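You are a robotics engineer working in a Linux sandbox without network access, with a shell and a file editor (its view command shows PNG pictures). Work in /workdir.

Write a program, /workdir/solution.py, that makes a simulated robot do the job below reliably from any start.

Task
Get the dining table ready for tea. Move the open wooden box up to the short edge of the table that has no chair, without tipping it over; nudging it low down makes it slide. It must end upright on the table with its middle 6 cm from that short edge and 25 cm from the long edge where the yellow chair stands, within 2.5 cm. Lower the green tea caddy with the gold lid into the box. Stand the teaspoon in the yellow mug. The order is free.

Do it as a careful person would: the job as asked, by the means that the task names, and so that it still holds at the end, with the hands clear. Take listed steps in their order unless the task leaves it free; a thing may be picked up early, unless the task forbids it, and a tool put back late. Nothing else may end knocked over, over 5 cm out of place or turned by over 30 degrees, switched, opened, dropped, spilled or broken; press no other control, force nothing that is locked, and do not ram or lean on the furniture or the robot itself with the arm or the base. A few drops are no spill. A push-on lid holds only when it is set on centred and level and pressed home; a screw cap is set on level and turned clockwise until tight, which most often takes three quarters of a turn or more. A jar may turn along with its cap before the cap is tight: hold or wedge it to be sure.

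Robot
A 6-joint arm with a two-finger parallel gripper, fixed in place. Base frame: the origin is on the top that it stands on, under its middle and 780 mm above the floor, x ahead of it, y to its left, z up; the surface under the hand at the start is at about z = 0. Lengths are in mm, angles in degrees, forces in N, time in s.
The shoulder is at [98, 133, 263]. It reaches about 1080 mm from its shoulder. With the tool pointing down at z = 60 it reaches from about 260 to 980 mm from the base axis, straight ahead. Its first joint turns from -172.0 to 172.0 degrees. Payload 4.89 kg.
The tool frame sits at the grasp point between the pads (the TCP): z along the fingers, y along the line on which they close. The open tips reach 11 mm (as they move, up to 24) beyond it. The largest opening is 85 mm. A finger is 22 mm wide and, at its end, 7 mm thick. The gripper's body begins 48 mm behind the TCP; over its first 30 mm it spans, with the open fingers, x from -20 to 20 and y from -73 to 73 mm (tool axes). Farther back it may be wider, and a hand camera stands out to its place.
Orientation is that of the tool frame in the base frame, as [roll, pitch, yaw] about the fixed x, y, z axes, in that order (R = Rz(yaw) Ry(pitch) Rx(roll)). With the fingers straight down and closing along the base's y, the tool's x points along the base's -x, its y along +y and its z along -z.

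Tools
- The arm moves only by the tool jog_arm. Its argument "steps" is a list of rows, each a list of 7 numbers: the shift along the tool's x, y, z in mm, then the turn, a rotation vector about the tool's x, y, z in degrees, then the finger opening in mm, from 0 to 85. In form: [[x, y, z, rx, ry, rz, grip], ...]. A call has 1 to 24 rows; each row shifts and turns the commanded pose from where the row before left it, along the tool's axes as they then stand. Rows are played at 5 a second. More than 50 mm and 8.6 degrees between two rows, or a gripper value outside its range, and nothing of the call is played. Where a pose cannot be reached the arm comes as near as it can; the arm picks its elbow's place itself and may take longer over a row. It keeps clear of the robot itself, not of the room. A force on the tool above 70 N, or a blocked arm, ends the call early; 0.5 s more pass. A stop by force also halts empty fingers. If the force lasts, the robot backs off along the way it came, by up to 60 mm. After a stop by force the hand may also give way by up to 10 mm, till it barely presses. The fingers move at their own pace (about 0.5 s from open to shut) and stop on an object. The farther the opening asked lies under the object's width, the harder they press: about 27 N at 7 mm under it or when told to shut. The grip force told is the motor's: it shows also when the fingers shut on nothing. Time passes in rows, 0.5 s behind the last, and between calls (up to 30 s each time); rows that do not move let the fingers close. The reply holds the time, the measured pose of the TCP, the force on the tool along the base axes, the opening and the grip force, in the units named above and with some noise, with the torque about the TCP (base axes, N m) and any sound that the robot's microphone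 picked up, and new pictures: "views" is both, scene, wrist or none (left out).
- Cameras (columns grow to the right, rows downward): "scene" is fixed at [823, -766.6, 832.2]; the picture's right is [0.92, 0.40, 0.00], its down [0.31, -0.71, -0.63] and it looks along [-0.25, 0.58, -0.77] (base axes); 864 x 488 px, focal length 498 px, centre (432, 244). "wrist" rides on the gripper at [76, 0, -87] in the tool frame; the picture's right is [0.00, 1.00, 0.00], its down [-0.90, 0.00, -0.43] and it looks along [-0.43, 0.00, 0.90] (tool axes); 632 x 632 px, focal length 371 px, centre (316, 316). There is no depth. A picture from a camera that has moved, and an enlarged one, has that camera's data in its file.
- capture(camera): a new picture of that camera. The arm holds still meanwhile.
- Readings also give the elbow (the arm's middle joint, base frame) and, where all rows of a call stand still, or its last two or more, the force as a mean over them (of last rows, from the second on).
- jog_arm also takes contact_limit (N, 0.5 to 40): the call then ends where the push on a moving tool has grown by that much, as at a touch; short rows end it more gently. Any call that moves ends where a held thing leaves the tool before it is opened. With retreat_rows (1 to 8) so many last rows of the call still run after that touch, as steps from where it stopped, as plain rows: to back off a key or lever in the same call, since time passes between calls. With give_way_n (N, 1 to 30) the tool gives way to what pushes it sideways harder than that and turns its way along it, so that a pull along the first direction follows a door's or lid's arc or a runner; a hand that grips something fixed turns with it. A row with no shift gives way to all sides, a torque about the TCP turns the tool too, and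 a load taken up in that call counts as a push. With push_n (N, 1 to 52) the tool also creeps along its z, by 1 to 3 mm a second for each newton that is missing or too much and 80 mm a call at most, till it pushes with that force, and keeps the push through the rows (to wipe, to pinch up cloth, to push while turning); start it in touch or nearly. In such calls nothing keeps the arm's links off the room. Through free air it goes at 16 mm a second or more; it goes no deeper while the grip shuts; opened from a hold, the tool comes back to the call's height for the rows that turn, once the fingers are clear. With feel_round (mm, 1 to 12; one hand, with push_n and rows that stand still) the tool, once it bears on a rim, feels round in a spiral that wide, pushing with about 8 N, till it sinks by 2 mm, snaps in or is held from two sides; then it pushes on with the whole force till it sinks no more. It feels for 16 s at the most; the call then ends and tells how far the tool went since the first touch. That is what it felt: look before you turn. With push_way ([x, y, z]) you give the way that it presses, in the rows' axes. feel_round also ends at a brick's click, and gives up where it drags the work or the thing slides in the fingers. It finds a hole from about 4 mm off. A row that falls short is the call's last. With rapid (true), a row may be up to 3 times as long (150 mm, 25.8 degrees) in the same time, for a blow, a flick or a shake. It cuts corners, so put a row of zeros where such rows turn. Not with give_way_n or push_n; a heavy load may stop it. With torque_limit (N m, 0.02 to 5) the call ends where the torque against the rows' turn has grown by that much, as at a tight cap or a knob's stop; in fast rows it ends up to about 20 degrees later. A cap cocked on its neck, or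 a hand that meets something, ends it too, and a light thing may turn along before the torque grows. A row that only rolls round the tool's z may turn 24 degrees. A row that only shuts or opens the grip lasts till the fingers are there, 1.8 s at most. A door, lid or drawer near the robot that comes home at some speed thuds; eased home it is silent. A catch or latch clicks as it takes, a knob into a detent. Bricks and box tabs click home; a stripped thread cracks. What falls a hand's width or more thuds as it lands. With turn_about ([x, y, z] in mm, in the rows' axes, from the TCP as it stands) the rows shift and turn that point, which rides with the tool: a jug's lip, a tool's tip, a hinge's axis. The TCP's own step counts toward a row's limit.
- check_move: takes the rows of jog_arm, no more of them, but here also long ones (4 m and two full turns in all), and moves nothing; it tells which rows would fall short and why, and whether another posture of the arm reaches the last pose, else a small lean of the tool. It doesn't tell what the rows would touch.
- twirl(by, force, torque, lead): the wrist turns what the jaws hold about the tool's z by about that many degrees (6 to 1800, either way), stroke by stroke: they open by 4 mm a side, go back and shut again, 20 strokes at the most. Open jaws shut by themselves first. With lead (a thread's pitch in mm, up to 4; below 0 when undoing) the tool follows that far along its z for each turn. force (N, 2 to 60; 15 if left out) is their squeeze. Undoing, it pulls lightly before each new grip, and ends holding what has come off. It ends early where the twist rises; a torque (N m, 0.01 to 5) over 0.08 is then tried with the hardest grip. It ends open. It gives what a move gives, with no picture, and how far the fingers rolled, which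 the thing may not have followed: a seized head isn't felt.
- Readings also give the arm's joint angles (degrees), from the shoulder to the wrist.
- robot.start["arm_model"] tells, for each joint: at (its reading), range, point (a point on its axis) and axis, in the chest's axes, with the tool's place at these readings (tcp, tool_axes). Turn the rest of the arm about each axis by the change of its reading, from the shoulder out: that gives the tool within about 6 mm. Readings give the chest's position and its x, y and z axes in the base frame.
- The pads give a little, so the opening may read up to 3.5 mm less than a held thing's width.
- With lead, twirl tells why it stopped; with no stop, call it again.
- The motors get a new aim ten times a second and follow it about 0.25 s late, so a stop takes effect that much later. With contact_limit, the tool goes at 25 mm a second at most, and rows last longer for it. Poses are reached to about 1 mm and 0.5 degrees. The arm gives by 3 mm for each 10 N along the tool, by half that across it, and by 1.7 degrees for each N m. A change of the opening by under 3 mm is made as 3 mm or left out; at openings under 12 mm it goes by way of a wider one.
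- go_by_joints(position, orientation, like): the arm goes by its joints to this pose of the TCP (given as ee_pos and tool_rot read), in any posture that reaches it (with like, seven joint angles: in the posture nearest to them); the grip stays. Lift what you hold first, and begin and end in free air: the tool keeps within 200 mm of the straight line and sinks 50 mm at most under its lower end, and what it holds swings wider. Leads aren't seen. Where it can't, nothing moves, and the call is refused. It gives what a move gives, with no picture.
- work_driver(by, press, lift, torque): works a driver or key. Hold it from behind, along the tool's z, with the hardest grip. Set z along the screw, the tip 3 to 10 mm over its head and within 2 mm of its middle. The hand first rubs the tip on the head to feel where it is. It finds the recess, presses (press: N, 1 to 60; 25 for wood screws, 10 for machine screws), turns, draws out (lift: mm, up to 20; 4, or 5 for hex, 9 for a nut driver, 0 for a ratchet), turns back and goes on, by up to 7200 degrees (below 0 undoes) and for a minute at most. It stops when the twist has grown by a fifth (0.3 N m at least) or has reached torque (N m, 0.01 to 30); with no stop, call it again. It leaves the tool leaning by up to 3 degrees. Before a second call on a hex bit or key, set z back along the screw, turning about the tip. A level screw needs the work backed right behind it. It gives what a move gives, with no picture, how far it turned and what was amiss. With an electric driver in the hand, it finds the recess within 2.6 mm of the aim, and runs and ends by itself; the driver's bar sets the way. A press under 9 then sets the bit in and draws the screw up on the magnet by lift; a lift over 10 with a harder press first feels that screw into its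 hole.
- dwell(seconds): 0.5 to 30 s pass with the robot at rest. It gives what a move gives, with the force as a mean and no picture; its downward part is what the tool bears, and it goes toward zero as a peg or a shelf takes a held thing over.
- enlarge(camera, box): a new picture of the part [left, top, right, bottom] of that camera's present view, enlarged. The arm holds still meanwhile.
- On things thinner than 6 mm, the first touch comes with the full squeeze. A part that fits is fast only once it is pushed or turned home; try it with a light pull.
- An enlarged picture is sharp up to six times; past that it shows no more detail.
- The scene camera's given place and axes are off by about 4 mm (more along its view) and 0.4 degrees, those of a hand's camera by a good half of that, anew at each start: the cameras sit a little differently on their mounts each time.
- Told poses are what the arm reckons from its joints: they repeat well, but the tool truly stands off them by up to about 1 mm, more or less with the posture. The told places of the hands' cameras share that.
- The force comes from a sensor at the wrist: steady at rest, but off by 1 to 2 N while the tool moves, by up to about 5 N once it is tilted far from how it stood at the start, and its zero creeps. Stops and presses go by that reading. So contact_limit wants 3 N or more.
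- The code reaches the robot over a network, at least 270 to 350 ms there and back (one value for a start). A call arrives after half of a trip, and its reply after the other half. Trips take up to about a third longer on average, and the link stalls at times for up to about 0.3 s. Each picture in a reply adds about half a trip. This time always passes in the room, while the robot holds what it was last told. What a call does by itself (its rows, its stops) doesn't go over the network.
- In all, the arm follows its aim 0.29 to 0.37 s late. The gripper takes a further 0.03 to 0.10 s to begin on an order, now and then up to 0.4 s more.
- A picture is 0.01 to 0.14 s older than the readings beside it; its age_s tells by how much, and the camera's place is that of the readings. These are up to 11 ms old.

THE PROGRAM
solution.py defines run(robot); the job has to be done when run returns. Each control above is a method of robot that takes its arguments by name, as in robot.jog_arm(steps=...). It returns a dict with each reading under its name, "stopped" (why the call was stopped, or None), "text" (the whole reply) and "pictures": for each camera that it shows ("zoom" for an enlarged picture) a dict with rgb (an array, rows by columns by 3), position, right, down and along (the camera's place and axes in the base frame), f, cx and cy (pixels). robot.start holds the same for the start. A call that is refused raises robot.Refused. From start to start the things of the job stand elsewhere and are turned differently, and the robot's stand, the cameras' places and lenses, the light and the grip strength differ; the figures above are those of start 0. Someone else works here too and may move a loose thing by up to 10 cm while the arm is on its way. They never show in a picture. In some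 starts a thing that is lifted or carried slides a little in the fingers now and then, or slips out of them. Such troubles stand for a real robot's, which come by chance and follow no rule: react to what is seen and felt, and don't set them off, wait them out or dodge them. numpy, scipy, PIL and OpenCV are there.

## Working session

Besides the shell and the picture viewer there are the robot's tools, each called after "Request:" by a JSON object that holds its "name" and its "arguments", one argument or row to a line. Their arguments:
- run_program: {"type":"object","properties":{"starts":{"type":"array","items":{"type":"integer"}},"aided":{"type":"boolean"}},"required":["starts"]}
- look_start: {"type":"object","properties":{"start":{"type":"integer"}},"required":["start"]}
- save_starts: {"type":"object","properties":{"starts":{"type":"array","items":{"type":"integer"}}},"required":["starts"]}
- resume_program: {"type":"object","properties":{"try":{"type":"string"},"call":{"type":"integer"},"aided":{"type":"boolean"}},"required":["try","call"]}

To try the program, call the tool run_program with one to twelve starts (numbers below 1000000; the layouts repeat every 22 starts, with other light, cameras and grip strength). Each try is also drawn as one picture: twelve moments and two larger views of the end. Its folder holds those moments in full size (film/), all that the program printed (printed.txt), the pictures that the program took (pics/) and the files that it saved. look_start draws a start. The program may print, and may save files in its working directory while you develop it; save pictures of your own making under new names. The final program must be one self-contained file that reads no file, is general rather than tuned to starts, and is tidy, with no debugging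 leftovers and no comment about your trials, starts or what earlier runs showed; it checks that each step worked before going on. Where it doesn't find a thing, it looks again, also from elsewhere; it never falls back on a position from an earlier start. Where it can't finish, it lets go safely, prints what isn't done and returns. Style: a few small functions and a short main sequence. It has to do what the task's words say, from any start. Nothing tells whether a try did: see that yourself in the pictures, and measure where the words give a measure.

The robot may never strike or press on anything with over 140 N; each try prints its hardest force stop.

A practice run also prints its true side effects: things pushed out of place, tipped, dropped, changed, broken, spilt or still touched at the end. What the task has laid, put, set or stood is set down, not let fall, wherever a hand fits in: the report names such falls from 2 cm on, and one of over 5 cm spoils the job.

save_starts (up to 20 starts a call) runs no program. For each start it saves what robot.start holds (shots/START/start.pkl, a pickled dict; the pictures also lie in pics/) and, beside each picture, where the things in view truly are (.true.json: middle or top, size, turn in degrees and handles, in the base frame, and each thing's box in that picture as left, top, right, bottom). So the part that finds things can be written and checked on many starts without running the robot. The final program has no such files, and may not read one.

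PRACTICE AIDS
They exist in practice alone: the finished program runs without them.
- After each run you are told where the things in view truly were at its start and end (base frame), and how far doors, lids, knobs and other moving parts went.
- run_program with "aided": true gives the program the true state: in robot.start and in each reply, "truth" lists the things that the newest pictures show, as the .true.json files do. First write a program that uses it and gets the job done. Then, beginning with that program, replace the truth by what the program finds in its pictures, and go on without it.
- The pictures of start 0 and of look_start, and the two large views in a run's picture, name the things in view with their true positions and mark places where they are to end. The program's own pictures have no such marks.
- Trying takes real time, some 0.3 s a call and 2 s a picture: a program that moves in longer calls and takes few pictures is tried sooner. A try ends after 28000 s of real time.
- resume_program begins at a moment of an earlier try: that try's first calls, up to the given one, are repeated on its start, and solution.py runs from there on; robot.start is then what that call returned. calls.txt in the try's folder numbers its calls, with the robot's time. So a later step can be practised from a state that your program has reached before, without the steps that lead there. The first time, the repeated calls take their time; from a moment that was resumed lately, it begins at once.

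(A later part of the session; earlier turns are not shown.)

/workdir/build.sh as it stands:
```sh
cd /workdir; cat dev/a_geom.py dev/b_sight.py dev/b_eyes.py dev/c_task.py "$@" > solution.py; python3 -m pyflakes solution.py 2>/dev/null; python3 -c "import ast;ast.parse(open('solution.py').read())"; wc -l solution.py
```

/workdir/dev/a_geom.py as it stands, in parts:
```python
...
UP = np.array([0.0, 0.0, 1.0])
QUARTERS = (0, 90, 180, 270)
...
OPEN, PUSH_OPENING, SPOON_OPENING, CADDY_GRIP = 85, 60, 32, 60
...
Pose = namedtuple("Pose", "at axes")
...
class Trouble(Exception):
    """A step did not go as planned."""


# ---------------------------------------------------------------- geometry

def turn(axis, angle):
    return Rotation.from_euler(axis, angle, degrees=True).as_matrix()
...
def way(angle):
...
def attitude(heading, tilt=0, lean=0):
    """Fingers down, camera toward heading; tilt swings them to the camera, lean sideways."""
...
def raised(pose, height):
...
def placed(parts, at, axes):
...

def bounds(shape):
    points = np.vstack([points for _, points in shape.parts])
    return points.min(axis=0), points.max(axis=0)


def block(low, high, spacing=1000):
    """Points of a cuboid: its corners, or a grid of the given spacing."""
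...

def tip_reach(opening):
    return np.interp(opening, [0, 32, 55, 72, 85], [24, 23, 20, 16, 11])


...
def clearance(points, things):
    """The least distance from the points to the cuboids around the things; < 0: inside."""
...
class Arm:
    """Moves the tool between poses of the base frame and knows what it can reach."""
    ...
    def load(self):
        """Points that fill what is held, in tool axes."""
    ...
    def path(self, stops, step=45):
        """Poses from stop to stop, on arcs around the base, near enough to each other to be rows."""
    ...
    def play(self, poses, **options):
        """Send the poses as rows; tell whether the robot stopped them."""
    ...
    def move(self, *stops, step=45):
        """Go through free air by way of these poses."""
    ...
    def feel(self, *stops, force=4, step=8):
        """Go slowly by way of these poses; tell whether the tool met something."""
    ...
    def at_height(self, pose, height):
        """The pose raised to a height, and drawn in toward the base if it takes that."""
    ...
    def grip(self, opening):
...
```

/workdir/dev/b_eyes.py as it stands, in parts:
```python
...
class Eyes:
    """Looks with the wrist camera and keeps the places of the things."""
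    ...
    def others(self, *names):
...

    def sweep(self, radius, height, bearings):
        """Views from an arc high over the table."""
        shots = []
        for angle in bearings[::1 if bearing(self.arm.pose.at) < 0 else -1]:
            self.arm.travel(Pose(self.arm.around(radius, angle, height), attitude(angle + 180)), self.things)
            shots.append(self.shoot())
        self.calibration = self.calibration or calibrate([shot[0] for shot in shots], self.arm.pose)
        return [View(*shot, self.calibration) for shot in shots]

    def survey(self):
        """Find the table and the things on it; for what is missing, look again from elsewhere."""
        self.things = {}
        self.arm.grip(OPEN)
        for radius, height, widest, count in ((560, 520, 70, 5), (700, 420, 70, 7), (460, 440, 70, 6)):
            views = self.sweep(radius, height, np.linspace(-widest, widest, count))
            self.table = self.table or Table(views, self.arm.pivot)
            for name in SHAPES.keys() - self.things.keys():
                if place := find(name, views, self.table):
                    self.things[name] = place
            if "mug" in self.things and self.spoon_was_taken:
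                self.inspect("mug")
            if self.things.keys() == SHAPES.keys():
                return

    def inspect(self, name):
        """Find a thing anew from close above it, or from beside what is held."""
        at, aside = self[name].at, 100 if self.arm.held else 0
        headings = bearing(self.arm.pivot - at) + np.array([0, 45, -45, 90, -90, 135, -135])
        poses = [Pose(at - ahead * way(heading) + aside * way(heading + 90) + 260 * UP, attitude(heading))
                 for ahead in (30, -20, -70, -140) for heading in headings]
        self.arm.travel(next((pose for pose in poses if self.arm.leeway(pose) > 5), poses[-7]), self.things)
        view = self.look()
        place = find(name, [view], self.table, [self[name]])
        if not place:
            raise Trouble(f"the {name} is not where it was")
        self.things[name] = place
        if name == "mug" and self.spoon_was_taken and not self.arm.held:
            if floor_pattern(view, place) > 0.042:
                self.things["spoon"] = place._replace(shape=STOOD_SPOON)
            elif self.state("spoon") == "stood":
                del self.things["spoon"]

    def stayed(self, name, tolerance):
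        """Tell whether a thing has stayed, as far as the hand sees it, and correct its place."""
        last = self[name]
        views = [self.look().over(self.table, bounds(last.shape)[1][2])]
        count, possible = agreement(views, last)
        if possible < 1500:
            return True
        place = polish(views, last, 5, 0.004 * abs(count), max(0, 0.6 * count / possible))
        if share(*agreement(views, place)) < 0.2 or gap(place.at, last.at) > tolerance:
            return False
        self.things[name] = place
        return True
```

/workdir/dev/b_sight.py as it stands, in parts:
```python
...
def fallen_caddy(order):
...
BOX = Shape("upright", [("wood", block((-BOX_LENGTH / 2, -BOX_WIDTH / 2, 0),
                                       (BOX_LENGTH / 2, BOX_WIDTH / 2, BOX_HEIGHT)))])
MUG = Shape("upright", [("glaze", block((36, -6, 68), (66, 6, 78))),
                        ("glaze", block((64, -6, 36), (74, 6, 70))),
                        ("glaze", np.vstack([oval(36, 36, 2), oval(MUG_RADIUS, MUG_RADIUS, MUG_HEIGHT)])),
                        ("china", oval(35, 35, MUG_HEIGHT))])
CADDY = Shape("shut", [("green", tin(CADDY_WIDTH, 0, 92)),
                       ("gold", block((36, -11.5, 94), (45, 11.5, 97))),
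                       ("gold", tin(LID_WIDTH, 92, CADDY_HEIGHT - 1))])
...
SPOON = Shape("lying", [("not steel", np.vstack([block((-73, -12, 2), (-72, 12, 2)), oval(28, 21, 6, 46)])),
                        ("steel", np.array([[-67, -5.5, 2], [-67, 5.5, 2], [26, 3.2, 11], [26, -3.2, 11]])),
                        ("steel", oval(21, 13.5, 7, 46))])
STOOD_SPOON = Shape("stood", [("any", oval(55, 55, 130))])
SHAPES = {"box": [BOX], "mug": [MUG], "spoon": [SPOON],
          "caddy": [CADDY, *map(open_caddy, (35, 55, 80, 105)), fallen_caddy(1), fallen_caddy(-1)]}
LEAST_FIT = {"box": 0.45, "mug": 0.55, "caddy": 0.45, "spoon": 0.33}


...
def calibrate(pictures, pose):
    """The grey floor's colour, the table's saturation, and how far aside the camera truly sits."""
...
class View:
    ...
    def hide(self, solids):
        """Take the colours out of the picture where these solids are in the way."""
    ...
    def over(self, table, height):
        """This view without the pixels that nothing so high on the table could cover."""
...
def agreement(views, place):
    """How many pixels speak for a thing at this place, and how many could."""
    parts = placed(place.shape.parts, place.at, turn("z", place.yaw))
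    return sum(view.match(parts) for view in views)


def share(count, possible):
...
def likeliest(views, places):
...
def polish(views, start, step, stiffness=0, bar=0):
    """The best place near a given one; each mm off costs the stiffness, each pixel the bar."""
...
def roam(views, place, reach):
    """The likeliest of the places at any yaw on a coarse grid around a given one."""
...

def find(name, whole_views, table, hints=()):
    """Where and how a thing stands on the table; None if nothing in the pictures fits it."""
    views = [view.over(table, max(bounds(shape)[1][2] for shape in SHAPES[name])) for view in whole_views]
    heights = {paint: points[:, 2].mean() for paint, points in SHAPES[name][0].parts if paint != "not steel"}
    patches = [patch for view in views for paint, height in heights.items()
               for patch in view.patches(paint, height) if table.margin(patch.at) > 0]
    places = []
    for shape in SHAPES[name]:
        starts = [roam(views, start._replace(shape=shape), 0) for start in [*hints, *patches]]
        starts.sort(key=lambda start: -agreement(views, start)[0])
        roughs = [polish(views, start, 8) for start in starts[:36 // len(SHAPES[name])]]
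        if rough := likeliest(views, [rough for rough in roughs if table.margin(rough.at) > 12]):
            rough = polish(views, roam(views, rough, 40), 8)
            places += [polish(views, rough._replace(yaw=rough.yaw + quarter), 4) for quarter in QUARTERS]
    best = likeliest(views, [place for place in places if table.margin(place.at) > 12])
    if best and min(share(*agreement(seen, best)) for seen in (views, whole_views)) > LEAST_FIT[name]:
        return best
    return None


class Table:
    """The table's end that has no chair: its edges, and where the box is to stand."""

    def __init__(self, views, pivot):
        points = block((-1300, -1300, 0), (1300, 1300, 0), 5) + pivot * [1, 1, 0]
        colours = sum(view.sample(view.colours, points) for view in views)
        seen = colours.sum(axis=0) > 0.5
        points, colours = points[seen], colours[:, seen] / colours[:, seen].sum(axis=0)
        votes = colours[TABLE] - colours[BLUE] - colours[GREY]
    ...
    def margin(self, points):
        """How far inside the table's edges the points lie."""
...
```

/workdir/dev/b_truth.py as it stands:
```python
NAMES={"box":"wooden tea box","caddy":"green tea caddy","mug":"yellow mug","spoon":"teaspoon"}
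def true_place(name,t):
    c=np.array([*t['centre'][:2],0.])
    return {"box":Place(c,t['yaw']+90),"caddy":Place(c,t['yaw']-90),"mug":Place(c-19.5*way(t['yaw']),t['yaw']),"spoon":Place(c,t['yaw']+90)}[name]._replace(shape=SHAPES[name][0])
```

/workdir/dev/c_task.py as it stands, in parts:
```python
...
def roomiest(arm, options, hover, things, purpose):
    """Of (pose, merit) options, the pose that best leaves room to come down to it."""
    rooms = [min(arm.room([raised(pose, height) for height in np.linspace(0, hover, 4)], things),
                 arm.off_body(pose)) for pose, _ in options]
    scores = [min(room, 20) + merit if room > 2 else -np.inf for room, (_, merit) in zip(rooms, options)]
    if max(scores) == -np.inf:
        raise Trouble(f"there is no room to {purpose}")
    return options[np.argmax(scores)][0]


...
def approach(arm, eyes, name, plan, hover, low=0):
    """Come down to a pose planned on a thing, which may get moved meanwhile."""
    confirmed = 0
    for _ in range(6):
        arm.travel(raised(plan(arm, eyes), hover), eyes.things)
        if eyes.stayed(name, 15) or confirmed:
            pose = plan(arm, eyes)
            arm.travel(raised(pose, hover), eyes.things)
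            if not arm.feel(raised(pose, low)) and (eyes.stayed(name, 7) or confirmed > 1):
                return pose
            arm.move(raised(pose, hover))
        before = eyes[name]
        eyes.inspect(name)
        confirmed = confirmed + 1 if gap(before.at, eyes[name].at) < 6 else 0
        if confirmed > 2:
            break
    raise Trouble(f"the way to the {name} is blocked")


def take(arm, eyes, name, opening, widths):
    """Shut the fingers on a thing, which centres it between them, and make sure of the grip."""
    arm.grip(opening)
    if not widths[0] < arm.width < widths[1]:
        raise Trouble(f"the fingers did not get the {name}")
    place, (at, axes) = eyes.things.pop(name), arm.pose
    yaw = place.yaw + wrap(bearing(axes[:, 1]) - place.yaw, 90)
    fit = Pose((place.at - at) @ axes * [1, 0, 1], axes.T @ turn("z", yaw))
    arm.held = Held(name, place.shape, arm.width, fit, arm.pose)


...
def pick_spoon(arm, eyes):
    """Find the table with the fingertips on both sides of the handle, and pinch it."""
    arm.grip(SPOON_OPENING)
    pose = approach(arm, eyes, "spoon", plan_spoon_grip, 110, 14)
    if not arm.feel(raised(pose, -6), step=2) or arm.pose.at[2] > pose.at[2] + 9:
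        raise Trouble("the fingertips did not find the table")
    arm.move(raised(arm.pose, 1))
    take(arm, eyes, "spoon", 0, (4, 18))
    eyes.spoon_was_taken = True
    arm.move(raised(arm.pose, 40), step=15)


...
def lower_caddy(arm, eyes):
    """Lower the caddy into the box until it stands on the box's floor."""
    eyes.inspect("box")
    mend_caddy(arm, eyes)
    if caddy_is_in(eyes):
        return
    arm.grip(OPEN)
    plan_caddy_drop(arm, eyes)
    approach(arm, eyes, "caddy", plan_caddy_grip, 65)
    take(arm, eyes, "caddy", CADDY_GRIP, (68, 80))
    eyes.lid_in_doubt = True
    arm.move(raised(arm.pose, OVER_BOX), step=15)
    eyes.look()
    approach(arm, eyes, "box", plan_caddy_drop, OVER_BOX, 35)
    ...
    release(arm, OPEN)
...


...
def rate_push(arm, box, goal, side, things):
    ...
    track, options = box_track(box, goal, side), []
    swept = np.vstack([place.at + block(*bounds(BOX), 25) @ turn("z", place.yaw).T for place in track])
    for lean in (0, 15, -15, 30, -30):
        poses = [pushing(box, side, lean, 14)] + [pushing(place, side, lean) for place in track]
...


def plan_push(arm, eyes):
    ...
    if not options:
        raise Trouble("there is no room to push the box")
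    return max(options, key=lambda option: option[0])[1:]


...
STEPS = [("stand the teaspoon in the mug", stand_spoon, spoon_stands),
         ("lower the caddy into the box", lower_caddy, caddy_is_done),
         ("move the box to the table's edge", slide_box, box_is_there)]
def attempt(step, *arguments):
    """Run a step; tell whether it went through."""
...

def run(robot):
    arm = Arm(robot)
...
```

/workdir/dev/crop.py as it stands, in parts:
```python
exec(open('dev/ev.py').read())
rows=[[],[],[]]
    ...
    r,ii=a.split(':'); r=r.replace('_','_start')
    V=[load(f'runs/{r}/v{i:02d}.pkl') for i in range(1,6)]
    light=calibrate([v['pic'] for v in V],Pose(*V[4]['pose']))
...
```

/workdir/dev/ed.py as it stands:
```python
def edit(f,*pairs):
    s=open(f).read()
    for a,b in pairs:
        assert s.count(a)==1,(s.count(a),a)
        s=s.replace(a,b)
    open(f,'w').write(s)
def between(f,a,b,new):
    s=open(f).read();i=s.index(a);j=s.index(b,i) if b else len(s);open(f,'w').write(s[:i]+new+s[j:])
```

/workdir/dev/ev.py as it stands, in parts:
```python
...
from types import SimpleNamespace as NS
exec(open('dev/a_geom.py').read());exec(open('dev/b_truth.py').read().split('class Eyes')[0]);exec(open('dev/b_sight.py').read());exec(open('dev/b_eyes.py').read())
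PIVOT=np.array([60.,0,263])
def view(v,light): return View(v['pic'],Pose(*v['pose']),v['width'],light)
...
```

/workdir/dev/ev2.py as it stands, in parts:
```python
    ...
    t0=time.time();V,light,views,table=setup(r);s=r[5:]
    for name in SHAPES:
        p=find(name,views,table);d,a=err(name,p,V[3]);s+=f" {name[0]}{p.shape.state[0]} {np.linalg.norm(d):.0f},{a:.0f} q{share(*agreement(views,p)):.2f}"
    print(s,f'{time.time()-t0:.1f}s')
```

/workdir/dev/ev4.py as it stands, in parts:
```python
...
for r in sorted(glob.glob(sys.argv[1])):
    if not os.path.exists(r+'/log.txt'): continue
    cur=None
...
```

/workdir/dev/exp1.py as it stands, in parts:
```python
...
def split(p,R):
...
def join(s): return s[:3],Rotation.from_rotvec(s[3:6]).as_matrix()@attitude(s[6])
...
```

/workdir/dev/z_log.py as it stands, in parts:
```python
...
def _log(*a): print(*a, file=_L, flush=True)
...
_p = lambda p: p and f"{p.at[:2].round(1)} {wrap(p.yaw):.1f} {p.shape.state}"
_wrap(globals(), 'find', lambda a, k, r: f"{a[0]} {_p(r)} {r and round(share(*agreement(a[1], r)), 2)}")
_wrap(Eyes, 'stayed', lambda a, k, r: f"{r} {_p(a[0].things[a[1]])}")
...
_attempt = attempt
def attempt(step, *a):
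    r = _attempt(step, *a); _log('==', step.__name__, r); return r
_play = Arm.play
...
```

View /tmp/m.png

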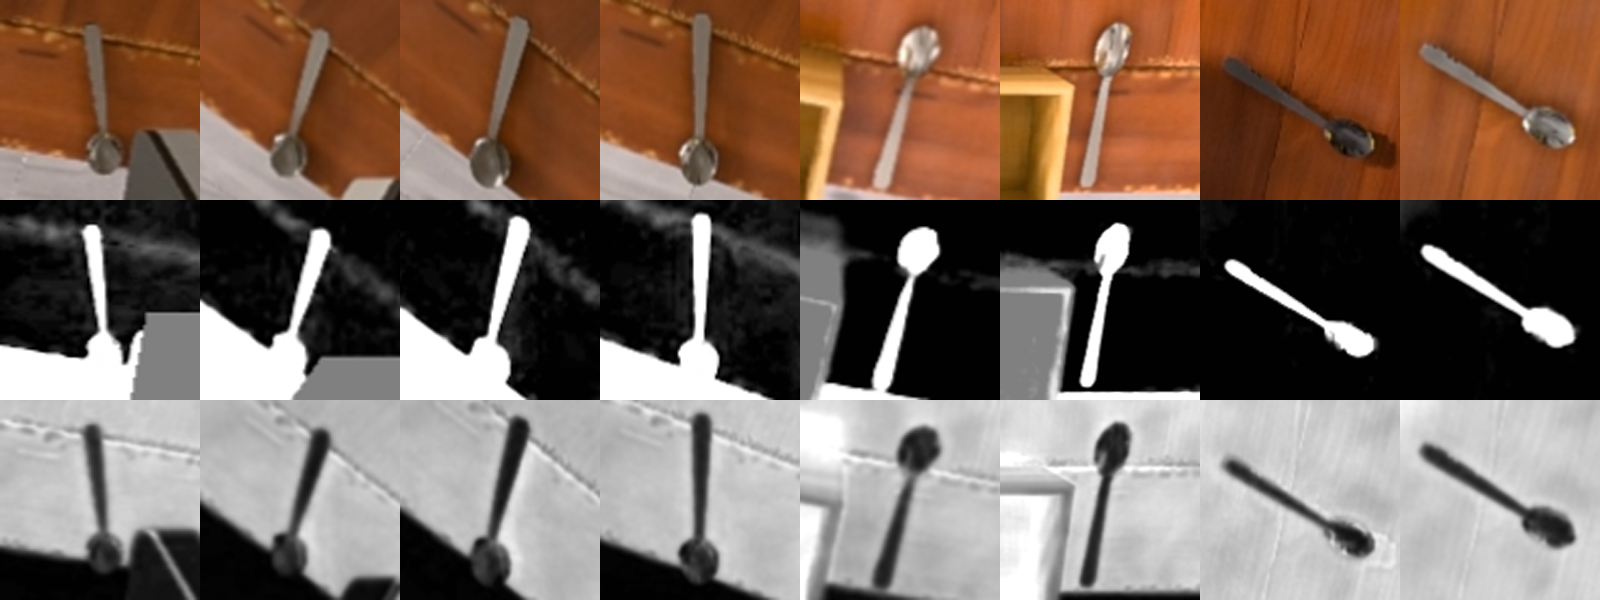

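```bash
cd /workdir && python3 - <<'EOF'
exec(open('dev/ed.py').read())
between('dev/b_sight.py','def find(name','class Table','''def support(views, place):
    """The agreement with a place that each view may see a little off, as the camera's pose errs."""
    near = [place._replace(at=place.at + shift) for shift in block((-6, -6, 0), (6, 6, 0), 3)]
    return sum(agreement([view], likeliest([view], near)) for view in views)


def find(name, views, table, hints=()):
    """Where and how a thing stands on the table; None if nothing in the pictures fits it."""
    def best_of(places):
        return max((place for place in places if table.margin(place.at) > 25),
                   key=lambda place: support(views, place)[0], default=None)

    shapes, places = SHAPES[name], []
    views = [view.over(table, max(bounds(shape)[1][2] for shape in shapes)) for view in views]
    heights = {paint: points[:, 2].mean() for paint, points in shapes[0].parts if paint != "not steel"}
    patches = [patch for view in views for paint, height in heights.items()
               for patch in view.patches(paint, height) if table.margin(patch.at) > 0]
    for shape in shapes:
        starts = [roam(views, start._replace(shape=shape), 0) for start in [*hints, *patches]]
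        starts.sort(key=lambda start: -agreement(views, start)[0])
        if rough := best_of(polish(views, start, 8) for start in starts[:36 // len(shapes)]):
            rough = best_of([rough, polish(views, roam(views, rough, 40), 8)])
            places += [polish(views, rough._replace(yaw=rough.yaw + quarter), 4) for quarter in QUARTERS]
    best = best_of(places)
    return best if best and share(*support(views, best)) > LEAST_FIT[name] else None


''')
EOF
cat > dev/ev5.py <<'EOF'
exec(open('dev/ev.py').read())
LEAST_FIT['spoon']=-9
k=int(sys.argv[1]); jobs=[]
for r in sorted(glob.glob(sys.argv[2])):
    tags=[(int(l.split()[0][1:]),l.split()[1].startswith('survey<')) for l in open(r+'/log.txt') if l[0]=='v']
    L=open(r+'/log.txt').read().splitlines(); grp=[]; G=[]
    for l in L:
        if l[0]=='v' and l.split()[1].startswith('survey<'): grp.append(int(l.split()[0][1:]))
        elif grp: G.append(grp); grp=[]
    jobs+=[(r,G[:int(sys.argv[3])]+G[-1:])] if G else []
for r,G in jobs[k::2]:
    V=[load(f'{r}/v{i:02d}.pkl') for i in range(1,6)]
    light=calibrate([v['pic'] for v in V],Pose(*V[4]['pose']));table=Table([view(v,light) for v in V],PIVOT); out=[]
    for g in G:
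        W=[load(f'{r}/v{i:02d}.pkl') for i in g]; views=[view(v,light) for v in W]; mv=[w.over(table,11) for w in views]
        T=W[-1]['truth'][NAMES['spoon']]; p=find('spoon',views,table); lying=T['centre'][2]<20
        if p is None: out.append('None' if not lying else 'MISS'); continue
        a=support(mv,p); e=np.linalg.norm(p.at[:2]-T['centre'][:2])
        out.append(f"{'T' if e<15 else 'WRONG' if lying else 'f'}{a[0]:.0f}/{share(*a):.2f}")
    print(r[5:].replace('start',''),*out,flush=True)
EOF
(python3 dev/ev5.py 0 'runs/029*' 6 & python3 dev/ev5.py 1 'runs/029*' 6; wait); (python3 dev/ev5.py 0 'runs/028*' 1 & python3 dev/ev5.py 1 'runs/028*' 1; wait) | tr '\n' ';'
```

```text
029_50 T1394/0.72 f373/0.52 f373/0.52
029_63 T1898/0.69 f73/0.12 f73/0.12
029_59 T774/0.70 T903/0.62 T945/0.64 T1132/0.54 T1756/0.59 T775/0.42 T1719/0.59
029_64 T700/0.60 f121/0.10 f121/0.10
029_66 T744/0.66 f129/0.11 f129/0.11
029_65 T691/0.52 T233/0.22 T773/0.32 T222/0.21 T764/0.32 T247/0.23 f137/0.21
029_68 T895/0.71 f93/0.14 f93/0.14
029_67 T2354/0.78 f204/0.16 f188/0.26 f78/0.06 f78/0.06
029_70 T633/0.66 T1684/0.78 WRONG891/0.45 T652/0.69 T1571/0.74 WRONG755/0.35 f220/0.38
029_69 T1447/0.59 f190/0.11 f176/0.10 f142/0.08 f191/0.11 f159/0.09 f240/0.17
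029_71 T866/0.64 f74/0.05 f74/0.05
029_72 T1449/0.76 T1253/0.73 T1336/0.77 T1248/0.72 T1184/0.72 T1205/0.74 f364/0.45
028_50 T1379/0.72 f46/0.04;028_52 T657/0.63 f73/0.05;028_53 T2002/0.78 f125/0.10;028_54 T1145/0.65 f44/0.04;028_55 T839/0.71 f75/0.12;028_56 T686/0.64 f332/0.18;028_57 T1084/0.65 f109/0.09;028_58 T2063/0.80 f80/0.10;028_59 T703/0.63 f87/0.10;028_60 T2173/0.73 f126/0.10;028_62 T1064/0.78 f67/0.05;028_61 T2564/0.76 f0/0.00;
```

```bash
cd /workdir && cut -c1-140 runs/029_start65/log.txt | grep "teaspoon\|find spoon\|^==" | grep -v "survey True\|let_go" | head -14; python3 dev/pics.py 029_65:10,18,19 029_59:46
```

```text
    find spoon [ 763.8 -258.5] -168.4 lying 0.51
== stand_spoon False
v09 survey<survey 66 [ 252 -526  521] 85.2 [teaspoon [888.0, -291.0, 6.0] y147.0 t0]
    find spoon None None
    find spoon [ 890.8 -292.1] -122.1 lying 0.33
== lower_caddy False
    find spoon None None
    find spoon [ 890.8 -292. ] -121.9 lying 0.34
== slide_box False
    find spoon None None
    find spoon [ 891.1 -291.3] -122.0 lying 0.34
    find spoon None None
    find spoon [ 890.7 -291.2] -122.4 lying 0.34
== stand_spoon False
```

View /tmp/m.png

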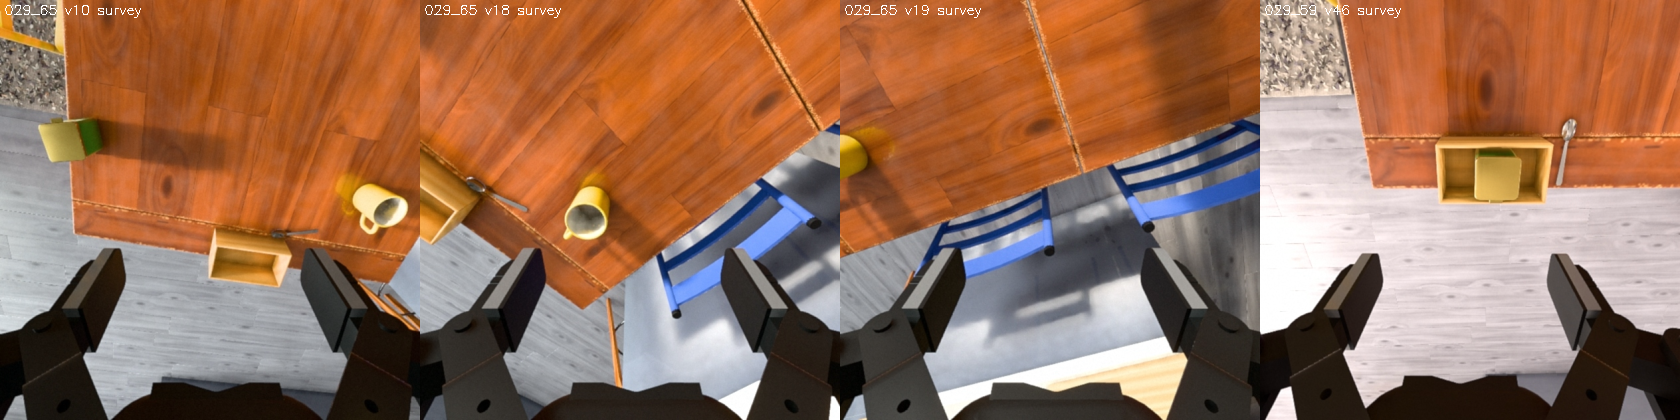

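```bash
cd /workdir && python3 - <<'EOF'
exec(open('dev/ed.py').read())
edit('dev/a_geom.py',('''    """A step did not go as planned."""
''','''    """A step did not go as planned."""


class NoRoom(Trouble):
    """A step cannot be done while the things stand as they do."""
'''),('''def bounds(shape):
''','''def parts_at(place):
    return placed(place.shape.parts, place.at, turn("z", place.yaw))


def bounds(shape):
'''),('''def tip_reach(opening):''','''def bulk(place):
    """Points that fill the cuboid around a thing."""
    return place.at + block(*bounds(place.shape), 25) @ turn("z", place.yaw).T


def tip_reach(opening):'''))
edit('dev/b_sight.py',('''    parts = placed(place.shape.parts, place.at, turn("z", place.yaw))
    return sum''','''    parts = parts_at(place)
    return sum'''),
('''SHAPES = {"box": [BOX], "mug": [MUG], "spoon": [SPOON],
          "caddy": [CADDY, *map(open_caddy, (35, 55, 80, 105)), fallen_caddy(1), fallen_caddy(-1)]}
LEAST_FIT = {"box": 0.45, "mug": 0.55, "caddy": 0.45, "spoon": 0.33}
''','''CADDIES = [CADDY, *map(open_caddy, (35, 55, 80, 105)), fallen_caddy(1), fallen_caddy(-1)]
SHAPES = {"box": [BOX], "mug": [MUG], "caddy": CADDIES, "spoon": [SPOON]}
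LEAST_FIT = {"box": 0.4, "mug": 0.25, "caddy": 0.4, "spoon": 0.3}
'''))
edit('dev/b_eyes.py',('''    def sweep(self, radius''','''    def seek(self, name, views):
        """Find a thing and keep its place; the thin spoon is sought only beside the others."""
        if name == "spoon":
            for view, place in product(views, self.others(name).values()):
                view.hide(points for _, points in parts_at(place))
        place = find(name, views, self.table, [self[name]] if name in self.things else [])
        if place:
            self.things[name] = place
        return place

    def sweep(self, radius'''),
('''            for name in SHAPES.keys() - self.things.keys():
                if place := find(name, views, self.table):
                    self.things[name] = place
''','''            for name in SHAPES:
                if name not in self.things:
                    self.seek(name, views)
'''),
('''        place = find(name, [view], self.table, [self[name]])
        if not place:
            raise Trouble(f"the {name} is not where it was")
        self.things[name] = place
''','''        place = self.seek(name, [view])
        if not place:
            raise Trouble(f"the {name} is not where it was")
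'''),
('''    def stayed(self, name''','''    def review(self):
        """Look closely at the mug, the caddy and the box once more."""
        for name in ("mug", "caddy", "box"):
            self.inspect(name)

    def stayed(self, name'''))
edit('dev/c_task.py',('raise Trouble(f"there is no room to {purpose}")','raise NoRoom(f"there is no room to {purpose}")'),
('raise Trouble("there is no room to push the box")','raise NoRoom("there is no room to push the box")'),
('eyes[name].at) < 6 else 0','eyes[name].at) < 12 else 0'),
('''    swept = np.vstack([place.at + block(*bounds(BOX), 25) @ turn("z", place.yaw).T for place in track])
''','''    swept = np.vstack([bulk(place) for place in track])
'''),
('''def take(arm, eyes, name''','''def drag(arm, eyes, name):
    """Draw a lying thing that is hemmed in into the open, with the shut fingertips on top."""
    def plan(arm, eyes):
        top = eyes[name].at + bounds(eyes[name].shape)[1][2] * UP
        options = [(Pose(top - axes @ [aside, 0, tip_reach(0)], axes), -0.2 * abs(tilt) - abs(aside))
                   for heading in range(0, 360, 15) for tilt, aside in ((0, 0), (15, 6), (-15, -6))
                   for axes in [attitude(heading, tilt)]]
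        return roomiest(arm, options, 110, eyes.others(name), f"drag the {name}")

    def openness(shift):
        return min(clearance(points + shift, eyes.others(name)), eyes.table.margin(points + shift).min() + 40)

    arm.grip(0)
    pose = approach(arm, eyes, name, plan, 110, 10)
    if not arm.feel(raised(pose, -12), step=2):
        raise Trouble(f"the fingertips did not find the {name}")
    points = bulk(eyes[name])
    shift = max((70 * way(angle) for angle in range(0, 360, 15)),
                key=lambda shift: 3 * openness(shift / 3) + openness(shift))
    arm.play(arm.path([arm.pose, Pose(arm.pose.at + shift, pose.axes)], 6), push_n=4)
    arm.move(arm.at_height(arm.pose, 160))
    eyes.inspect(name)


def reach_for(arm, eyes, name, opening, plan, hover, low=0):
    """Come down to a lying thing with open fingers; where there is no room, make some first."""
    arm.grip(opening)
    if not attempt(plan, arm, eyes):
        drag(arm, eyes, name)
        arm.grip(opening)
    return approach(arm, eyes, name, plan, hover, low)


def take(arm, eyes, name'''),
('''    arm.grip(SPOON_OPENING)
    pose = approach(arm, eyes, "spoon", plan_spoon_grip, 110, 14)
''','''    pose = reach_for(arm, eyes, "spoon", SPOON_OPENING, plan_spoon_grip, 110, 14)
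'''),
('''    arm.grip(OPEN)
    approach(arm, eyes, "caddy", plan_fallen_grip, 65)
''','''    reach_for(arm, eyes, "caddy", OPEN, plan_fallen_grip, 65)
'''))
between('dev/c_task.py','def run(robot)',None,'''def persist(step, is_done, arm, eyes):
    """Try a step until it is done or has no room; after each trouble let go and take stock."""
    for _ in range(4):
        try:
            if not is_done(eyes):
                step(arm, eyes)
        except Trouble as trouble:
            print(f"Trouble: {trouble}.")
            attempt(let_go, arm, eyes)
            attempt(eyes.survey)
            if isinstance(trouble, NoRoom):
                return


def run(robot):
    arm = Arm(robot)
    eyes = Eyes(robot, arm)
    attempt(eyes.survey)
    for _ in range(4):
        for _, step, is_done in STEPS:
            persist(step, is_done, arm, eyes)
        if not attempt(eyes.review):
            attempt(eyes.survey)
        undone = [words for words, _, is_done in STEPS if not is_done(eyes)]
        if not undone:
            break
    print("Not done: " + "; ".join(undone) if undone else "The table is ready for tea.")
''')
s=open('dev/z_log.py').read()
s=s.replace("round(share(*agreement(a[1], r)), 2)","round(share(*support(a[1], r)), 2)")
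s+='''_print = print
def print(*a, **k):
    if 'file' not in k: _print('==', *a, file=_L, flush=True)
    _print(*a, **k)
'''
s=s.replace("r = _attempt(step, *a); _log('==', step.__name__, r); return r","r = _attempt(step, *a); return r")
open('dev/z_log.py','w').write(s)
EOF
sh build.sh dev/z_log.py
```

```text
1130 solution.py
```

Request:
{"name": "resume_program", "arguments": {
  "try": "029_start59",
  "call": 114,
  "aided": true
}}

```text
start 59: the program ran to its end; ended at 470 s after 80 calls; force stops 0; side effects: none; picture: runs/030_start59/film.png
truly, at the start (base frame, mm): wooden tea box middle [539.0, -153.0, 43.0], turned -45.0 degrees; dining table top [329.0, 110.0, 0.0], turned -46.0 degrees; green tea caddy middle [292.0, -472.0, 48.0], turned -76.0 degrees; teaspoon middle [853.0, -306.0, 6.0], turned -49.0 degrees; yellow mug middle [848.0, -27.0, 46.0], turned -45.0 degrees; coaster middle [298.0, 90.0, 4.0], turned -45.0 degrees
truly, at the end (base frame, mm): wooden tea box middle [607.0, -520.0, 43.0], turned -47.0 degrees; dining table top [329.0, 110.0, 0.0], turned -46.0 degrees; green tea caddy middle [610.0, -516.0, 54.0], turned 43.0 degrees; teaspoon middle [857.0, -12.0, 68.0], turned 97.0 degrees; yellow mug middle [848.0, -27.0, 46.0], turned -45.0 degrees; green tea caddy lid middle [611.0, -516.0, 106.0], turned to -0.0 degrees (shut 0.0, open 110.0)
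truly, parts that move: green tea caddy lid turns from 0 (shut) to 110 (open) degrees: -0 at the start, -0 to 0.1 on the way, -0 at the end
Trouble: there is no room to pinch the spoon.
Trouble: the spoon slipped out of the fingers.
The table is ready for tea.
```

```bash
cd /workdir && cut -c1-150 runs/030_start59/log.txt | grep -v "survey<survey [0-9]* \[[^]]*\] [0-9.]*$" | grep -v "find box\|find mug\|find caddy\|feel False" | sed -n 1,24p
```

```text
    find spoon [ 708.7 -402. ] 133.3 lying 0.55
v06 inspect mug<persist 316 [876 -10 263] 85.3
== Trouble: there is no room to pinch the spoon.
v07 stayed spoon<persist 327 [ 707 -402  145] 0.0
    stayed True [ 701.4 -403.5] 131.1 lying
v08 stayed spoon<persist 334 [ 702 -403   45] 0.0
    stayed True [ 702.6 -402.9] 130.4 lying
    feel True left [-0.2  0.2  5.5] F[0.5, 0.1, 0.7] w0.0
v09 inspect spoon<persist 348 [ 728 -418  260] 0.0 [teaspoon [721.0, -335.0, 4.0] y-139.0 t175]
    find spoon [ 726.6 -337.7] 131.9 lying 0.84
v10 stayed spoon<persist 352 [ 755 -370  136] 32.0
    stayed True [ 725.6 -337.5] 131.2 lying
v11 stayed spoon<persist 360 [ 754 -370   39] 32.0
    stayed True [ 725.7 -337.8] 131.1 lying
    feel True left [ 0.1 -0.5  6.3] F[1.1, -0.1, -0.3] w32.0
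   !! heard: thud [ 829. -163.  210.] [166.  20. 157.] [-27.  37.   0.  85. 141.  74.  -3.] aim [845. -11. 231.] [ 0.77 -0.01 -0.64] [-0.64  0.01 -0.7
== Trouble: the spoon slipped out of the fingers.
v12 survey<persist 382 [ 251 -526  520] 85.3 [teaspoon [859.0, -221.0, 6.0] y73.0 t0]
v13 survey<persist 386 [ 519 -321  520] 85.3
v14 survey<persist 389 [620   0 520] 85.3
v15 survey<persist 393 [518 321 520] 85.3
v16 survey<persist 397 [252 525 521] 85.3
    find spoon [ 865.5 -221. ] 162.9 lying 0.74
v17 inspect mug<persist 411 [870 -15 257] 85.3
```

Request:
{"name": "run_program", "arguments": {
  "starts": [65,69,70,72,59,73,74,75],
  "aided": true
}}

```text
start 65: the program ran to its end; ended at 265 s after 109 calls; force stops 0; side effects: none; picture: runs/031_start65/film.png
truly, at the start (base frame, mm): wooden tea box middle [857.0, -435.0, 43.0], turned -45.0 degrees; dining table top [399.0, 39.0, 0.0], turned -46.0 degrees; green tea caddy middle [362.0, -570.0, 48.0], turned -121.0 degrees; teaspoon middle [762.0, -260.0, 6.0], turned 101.0 degrees; yellow mug middle [918.0, -98.0, 46.0], turned -45.0 degrees; green tea caddy lid middle [361.0, -570.0, 100.0], turned to -0.0 degrees (shut 0.0, open 110.0)
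truly, at the end (base frame, mm): wooden tea box middle [681.0, -584.0, 43.0], turned -47.0 degrees; green tea caddy middle [686.0, -583.0, 54.0], turned -138.0 degrees; teaspoon middle [923.0, -83.0, 64.0], turned 83.0 degrees; yellow mug middle [918.0, -98.0, 46.0], turned -45.0 degrees; green tea caddy lid middle [686.0, -582.0, 106.0], turned to -0.0 degrees (shut 0.0, open 110.0)
truly, parts that move: green tea caddy lid turns from 0 (shut) to 110 (open) degrees: -0 at the start, -0 to 3.5 on the way, -0 at the end
Trouble: there is no room to lower the caddy into the box.
The table is ready for tea.

start 69: the program ran to its end; ended at 220 s after 93 calls; force stops 0; side effects: none; picture: runs/031_start69/film.png
truly, at the start (base frame, mm): wooden tea box middle [460.0, -544.0, 43.0], turned -45.0 degrees; dining table top [293.0, 74.0, 0.0], turned -47.0 degrees; green tea caddy middle [301.0, -496.0, 48.0], turned -10.0 degrees; teaspoon middle [589.0, -274.0, 6.0], turned -66.0 degrees; yellow mug middle [812.0, -63.0, 46.0], turned -45.0 degrees; green tea caddy lid middle [301.0, -497.0, 100.0], turned to -0.0 degrees (shut 0.0, open 110.0)
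truly, at the end (base frame, mm): wooden tea box middle [576.0, -556.0, 43.0], turned -46.0 degrees; dining table top [293.0, 74.0, 0.0], turned -47.0 degrees; green tea caddy middle [573.0, -555.0, 54.0], turned 44.0 degrees; teaspoon middle [818.0, -50.0, 65.0], turned 80.0 degrees; yellow mug middle [812.0, -63.0, 46.0], turned -45.0 degrees; green tea caddy lid middle [574.0, -556.0, 106.0], turned to -0.0 degrees (shut 0.0, open 110.0)
truly, parts that move: green tea caddy lid turns from 0 (shut) to 110 (open) degrees: -0 at the start, -0 to 0.1 on the way, -0 at the end
The table is ready for tea.

start 70: the program ran to its end; ended at 223 s after 93 calls; force stops 0; side effects: none; picture: runs/031_start70/film.png
truly, at the start (base frame, mm): wooden tea box middle [619.0, -409.0, 43.0], turned -45.0 degrees; dining table top [329.0, 39.0, 0.0], turned -46.0 degrees; green tea caddy middle [360.0, -572.0, 48.0], turned -145.0 degrees; teaspoon middle [883.0, -324.0, 6.0], turned -114.0 degrees; yellow mug middle [848.0, -98.0, 46.0], turned -45.0 degrees; green tea caddy lid middle [360.0, -571.0, 100.0], turned to -0.0 degrees (shut 0.0, open 110.0); coaster middle [298.0, 19.0, 4.0], turned -45.0 degrees
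truly, at the end (base frame, mm): wooden tea box middle [604.0, -586.0, 43.0], turned -46.0 degrees; green tea caddy middle [603.0, -587.0, 54.0], turned -136.0 degrees; teaspoon middle [854.0, -87.0, 66.0], turned 78.0 degrees; yellow mug middle [848.0, -98.0, 46.0], turned -45.0 degrees; green tea caddy lid middle [602.0, -587.0, 106.0], turned to -0.0 degrees (shut 0.0, open 110.0)
truly, parts that move: green tea caddy lid turns from 0 (shut) to 110 (open) degrees: -0 at the start, -0 to -0 on the way, -0 at the end
The table is ready for tea.

start 72: the program ran to its end; ended at 278 s after 119 calls; force stops 0; side effects: none; picture: runs/031_start72/film.png
truly, at the start (base frame, mm): wooden tea box middle [493.0, -579.0, 43.0], turned -45.0 degrees; dining table top [364.0, 4.0, 0.0], turned -46.0 degrees; green tea caddy middle [311.0, -589.0, 48.0], turned 150.0 degrees; teaspoon middle [729.0, -425.0, 6.0], turned 94.0 degrees; yellow mug middle [883.0, -133.0, 46.0], turned -45.0 degrees; coaster middle [333.0, -16.0, 4.0], turned -45.0 degrees
truly, at the end (base frame, mm): wooden tea box middle [642.0, -620.0, 43.0], turned -46.0 degrees; dining table top [364.0, 4.0, 0.0], turned -46.0 degrees; green tea caddy middle [642.0, -621.0, 54.0], turned -137.0 degrees; teaspoon middle [890.0, -120.0, 66.0], turned 93.0 degrees; yellow mug middle [883.0, -133.0, 46.0], turned -45.0 degrees; green tea caddy lid middle [641.0, -621.0, 106.0], turned to -0.0 degrees (shut 0.0, open 110.0)
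truly, parts that move: green tea caddy lid turns from 0 (shut) to 110 (open) degrees: -0 at the start, -0 to 0.2 on the way, -0 at the end
Trouble: the spoon slipped out of the fingers.
The table is ready for tea.

start 59: the program ran to its end; ended at 713 s after 287 calls; force stops 0; side effects: none; picture: runs/031_start59/film.png
truly, at the start (base frame, mm): wooden tea box middle [539.0, -153.0, 43.0], turned -45.0 degrees; dining table top [329.0, 110.0, 0.0], turned -46.0 degrees; green tea caddy middle [292.0, -472.0, 48.0], turned -76.0 degrees; teaspoon middle [853.0, -306.0, 6.0], turned -49.0 degrees; yellow mug middle [848.0, -27.0, 46.0], turned -45.0 degrees; coaster middle [298.0, 90.0, 4.0], turned -45.0 degrees
truly, at the end (base frame, mm): wooden tea box middle [613.0, -516.0, 43.0], turned -46.0 degrees; dining table top [329.0, 110.0, 0.0], turned -46.0 degrees; green tea caddy middle [617.0, -513.0, 54.0], turned -137.0 degrees; teaspoon middle [855.0, -14.0, 66.0], turned 76.0 degrees; yellow mug middle [848.0, -27.0, 46.0], turned -45.0 degrees; green tea caddy lid middle [616.0, -513.0, 106.0], turned to -0.0 degrees (shut 0.0, open 110.0)
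truly, parts that move: green tea caddy lid turns from 0 (shut) to 110 (open) degrees: -0 at the start, -0 to 35.1 on the way, -0 at the end
Trouble: the way to the box is blocked.
Trouble: the fingers did not get the caddy.
Trouble: the caddy slipped out of the fingers.
Trouble: the box needs another push than was planned.
Trouble: the box needs another push than was planned.
Trouble: there is no room to push the box.
The table is ready for tea.

start 73: the program ran to its end; ended at 201 s after 84 calls; force stops 0; side effects: none; picture: runs/031_start73/film.png
truly, at the start (base frame, mm): wooden tea box middle [643.0, -526.0, 43.0], turned -45.0 degrees; dining table top [329.0, 39.0, 0.0], turned -47.0 degrees; green tea caddy middle [343.0, -549.0, 48.0], turned -86.0 degrees; teaspoon middle [733.0, -288.0, 6.0], turned -17.0 degrees; yellow mug middle [848.0, -98.0, 46.0], turned -45.0 degrees; green tea caddy lid middle [342.0, -550.0, 100.0], turned to -0.0 degrees (shut 0.0, open 110.0)
truly, at the end (base frame, mm): wooden tea box middle [608.0, -584.0, 43.0], turned -46.0 degrees; dining table top [329.0, 39.0, 0.0], turned -47.0 degrees; green tea caddy middle [611.0, -583.0, 54.0], turned -137.0 degrees; teaspoon middle [852.0, -86.0, 64.0], turned 85.0 degrees; yellow mug middle [848.0, -98.0, 46.0], turned -45.0 degrees; green tea caddy lid middle [610.0, -583.0, 106.0], turned to -0.0 degrees (shut 0.0, open 110.0)
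truly, parts that move: green tea caddy lid turns from 0 (shut) to 110 (open) degrees: -0 at the start, -0 to 0.3 on the way, -0 at the end
The table is ready for tea.

start 74: the program ran to its end; ended at 2329 s after 968 calls; force stops 0; side effects: none; picture: runs/031_start74/film.png
truly, at the start (base frame, mm): wooden tea box middle [651.0, -325.0, 43.0], turned -45.0 degrees; green tea caddy middle [382.0, -376.0, 48.0], turned -102.0 degrees; teaspoon middle [963.0, -139.0, 6.0], turned -41.0 degrees; yellow mug middle [812.0, -62.0, 46.0], turned -45.0 degrees; green tea caddy lid middle [381.0, -376.0, 100.0], turned to -0.0 degrees (shut 0.0, open 110.0)
truly, at the end (base frame, mm): wooden tea box middle [569.0, -558.0, 43.0], turned -50.0 degrees; green tea caddy middle [402.0, -482.0, 48.0], turned -142.0 degrees; teaspoon middle [818.0, -51.0, 65.0], turned 80.0 degrees; yellow mug middle [812.0, -62.0, 46.0], turned -45.0 degrees; green tea caddy lid middle [401.0, -481.0, 100.0], turned to -0.0 degrees (shut 0.0, open 110.0)
truly, parts that move: green tea caddy lid turns from 0 (shut) to 110 (open) degrees: -0 at the start, -0 to 40.4 on the way, -0 at the end
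Trouble: the way to the box is blocked.
Trouble: the caddy slipped out of the fingers.
Trouble: the caddy slipped out of the fingers.
Trouble: the way to the box is blocked.
Trouble: the caddy slipped out of the fingers.
Trouble: the caddy does not stand with its lid shut.
Trouble: the caddy did not come to stand.
Trouble: the caddy slipped out of the fingers.
Trouble: the caddy slipped out of the fingers.
Trouble: the way to the box is blocked.
Trouble: the caddy slipped out of the fingers.
Trouble: the way to the box is blocked.
Trouble: the caddy slipped out of the fingers.
Trouble: the caddy slipped out of the fingers.
Trouble: the caddy slipped out of the fingers.
Trouble: the way to the box is blocked.
Trouble: the caddy slipped out of the fingers.
Trouble: the way to the box is blocked.
Trouble: the way to the box is blocked.
Trouble: the caddy slipped out of the fingers.
Trouble: the caddy slipped out of the fingers.
Not done: lower the caddy into the box

start 75: the program ran to its end; ended at 170 s after 75 calls; force stops 0; side effects: none; picture: runs/031_start75/film.png
truly, at the start (base frame, mm): wooden tea box middle [524.0, -430.0, 43.0], turned -45.0 degrees; dining table top [364.0, 74.0, 0.0], turned -46.0 degrees; green tea caddy middle [394.0, -541.0, 48.0], turned -121.0 degrees; teaspoon middle [584.0, -164.0, 6.0], turned 20.0 degrees; yellow mug middle [883.0, -62.0, 46.0], turned -45.0 degrees; green tea caddy lid middle [393.0, -541.0, 100.0], turned to -0.0 degrees (shut 0.0, open 110.0)
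truly, at the end (base frame, mm): wooden tea box middle [643.0, -554.0, 43.0], turned -47.0 degrees; dining table top [364.0, 74.0, 0.0], turned -46.0 degrees; green tea caddy middle [640.0, -552.0, 54.0], turned -137.0 degrees; teaspoon middle [886.0, -49.0, 66.0], turned 46.0 degrees; yellow mug middle [883.0, -62.0, 46.0], turned -45.0 degrees; green tea caddy lid middle [640.0, -551.0, 106.0], turned to -0.0 degrees (shut 0.0, open 110.0)
truly, parts that move: green tea caddy lid turns from 0 (shut) to 110 (open) degrees: -0 at the start, -0 to 0.2 on the way, -0 at the end
The table is ready for tea.
```

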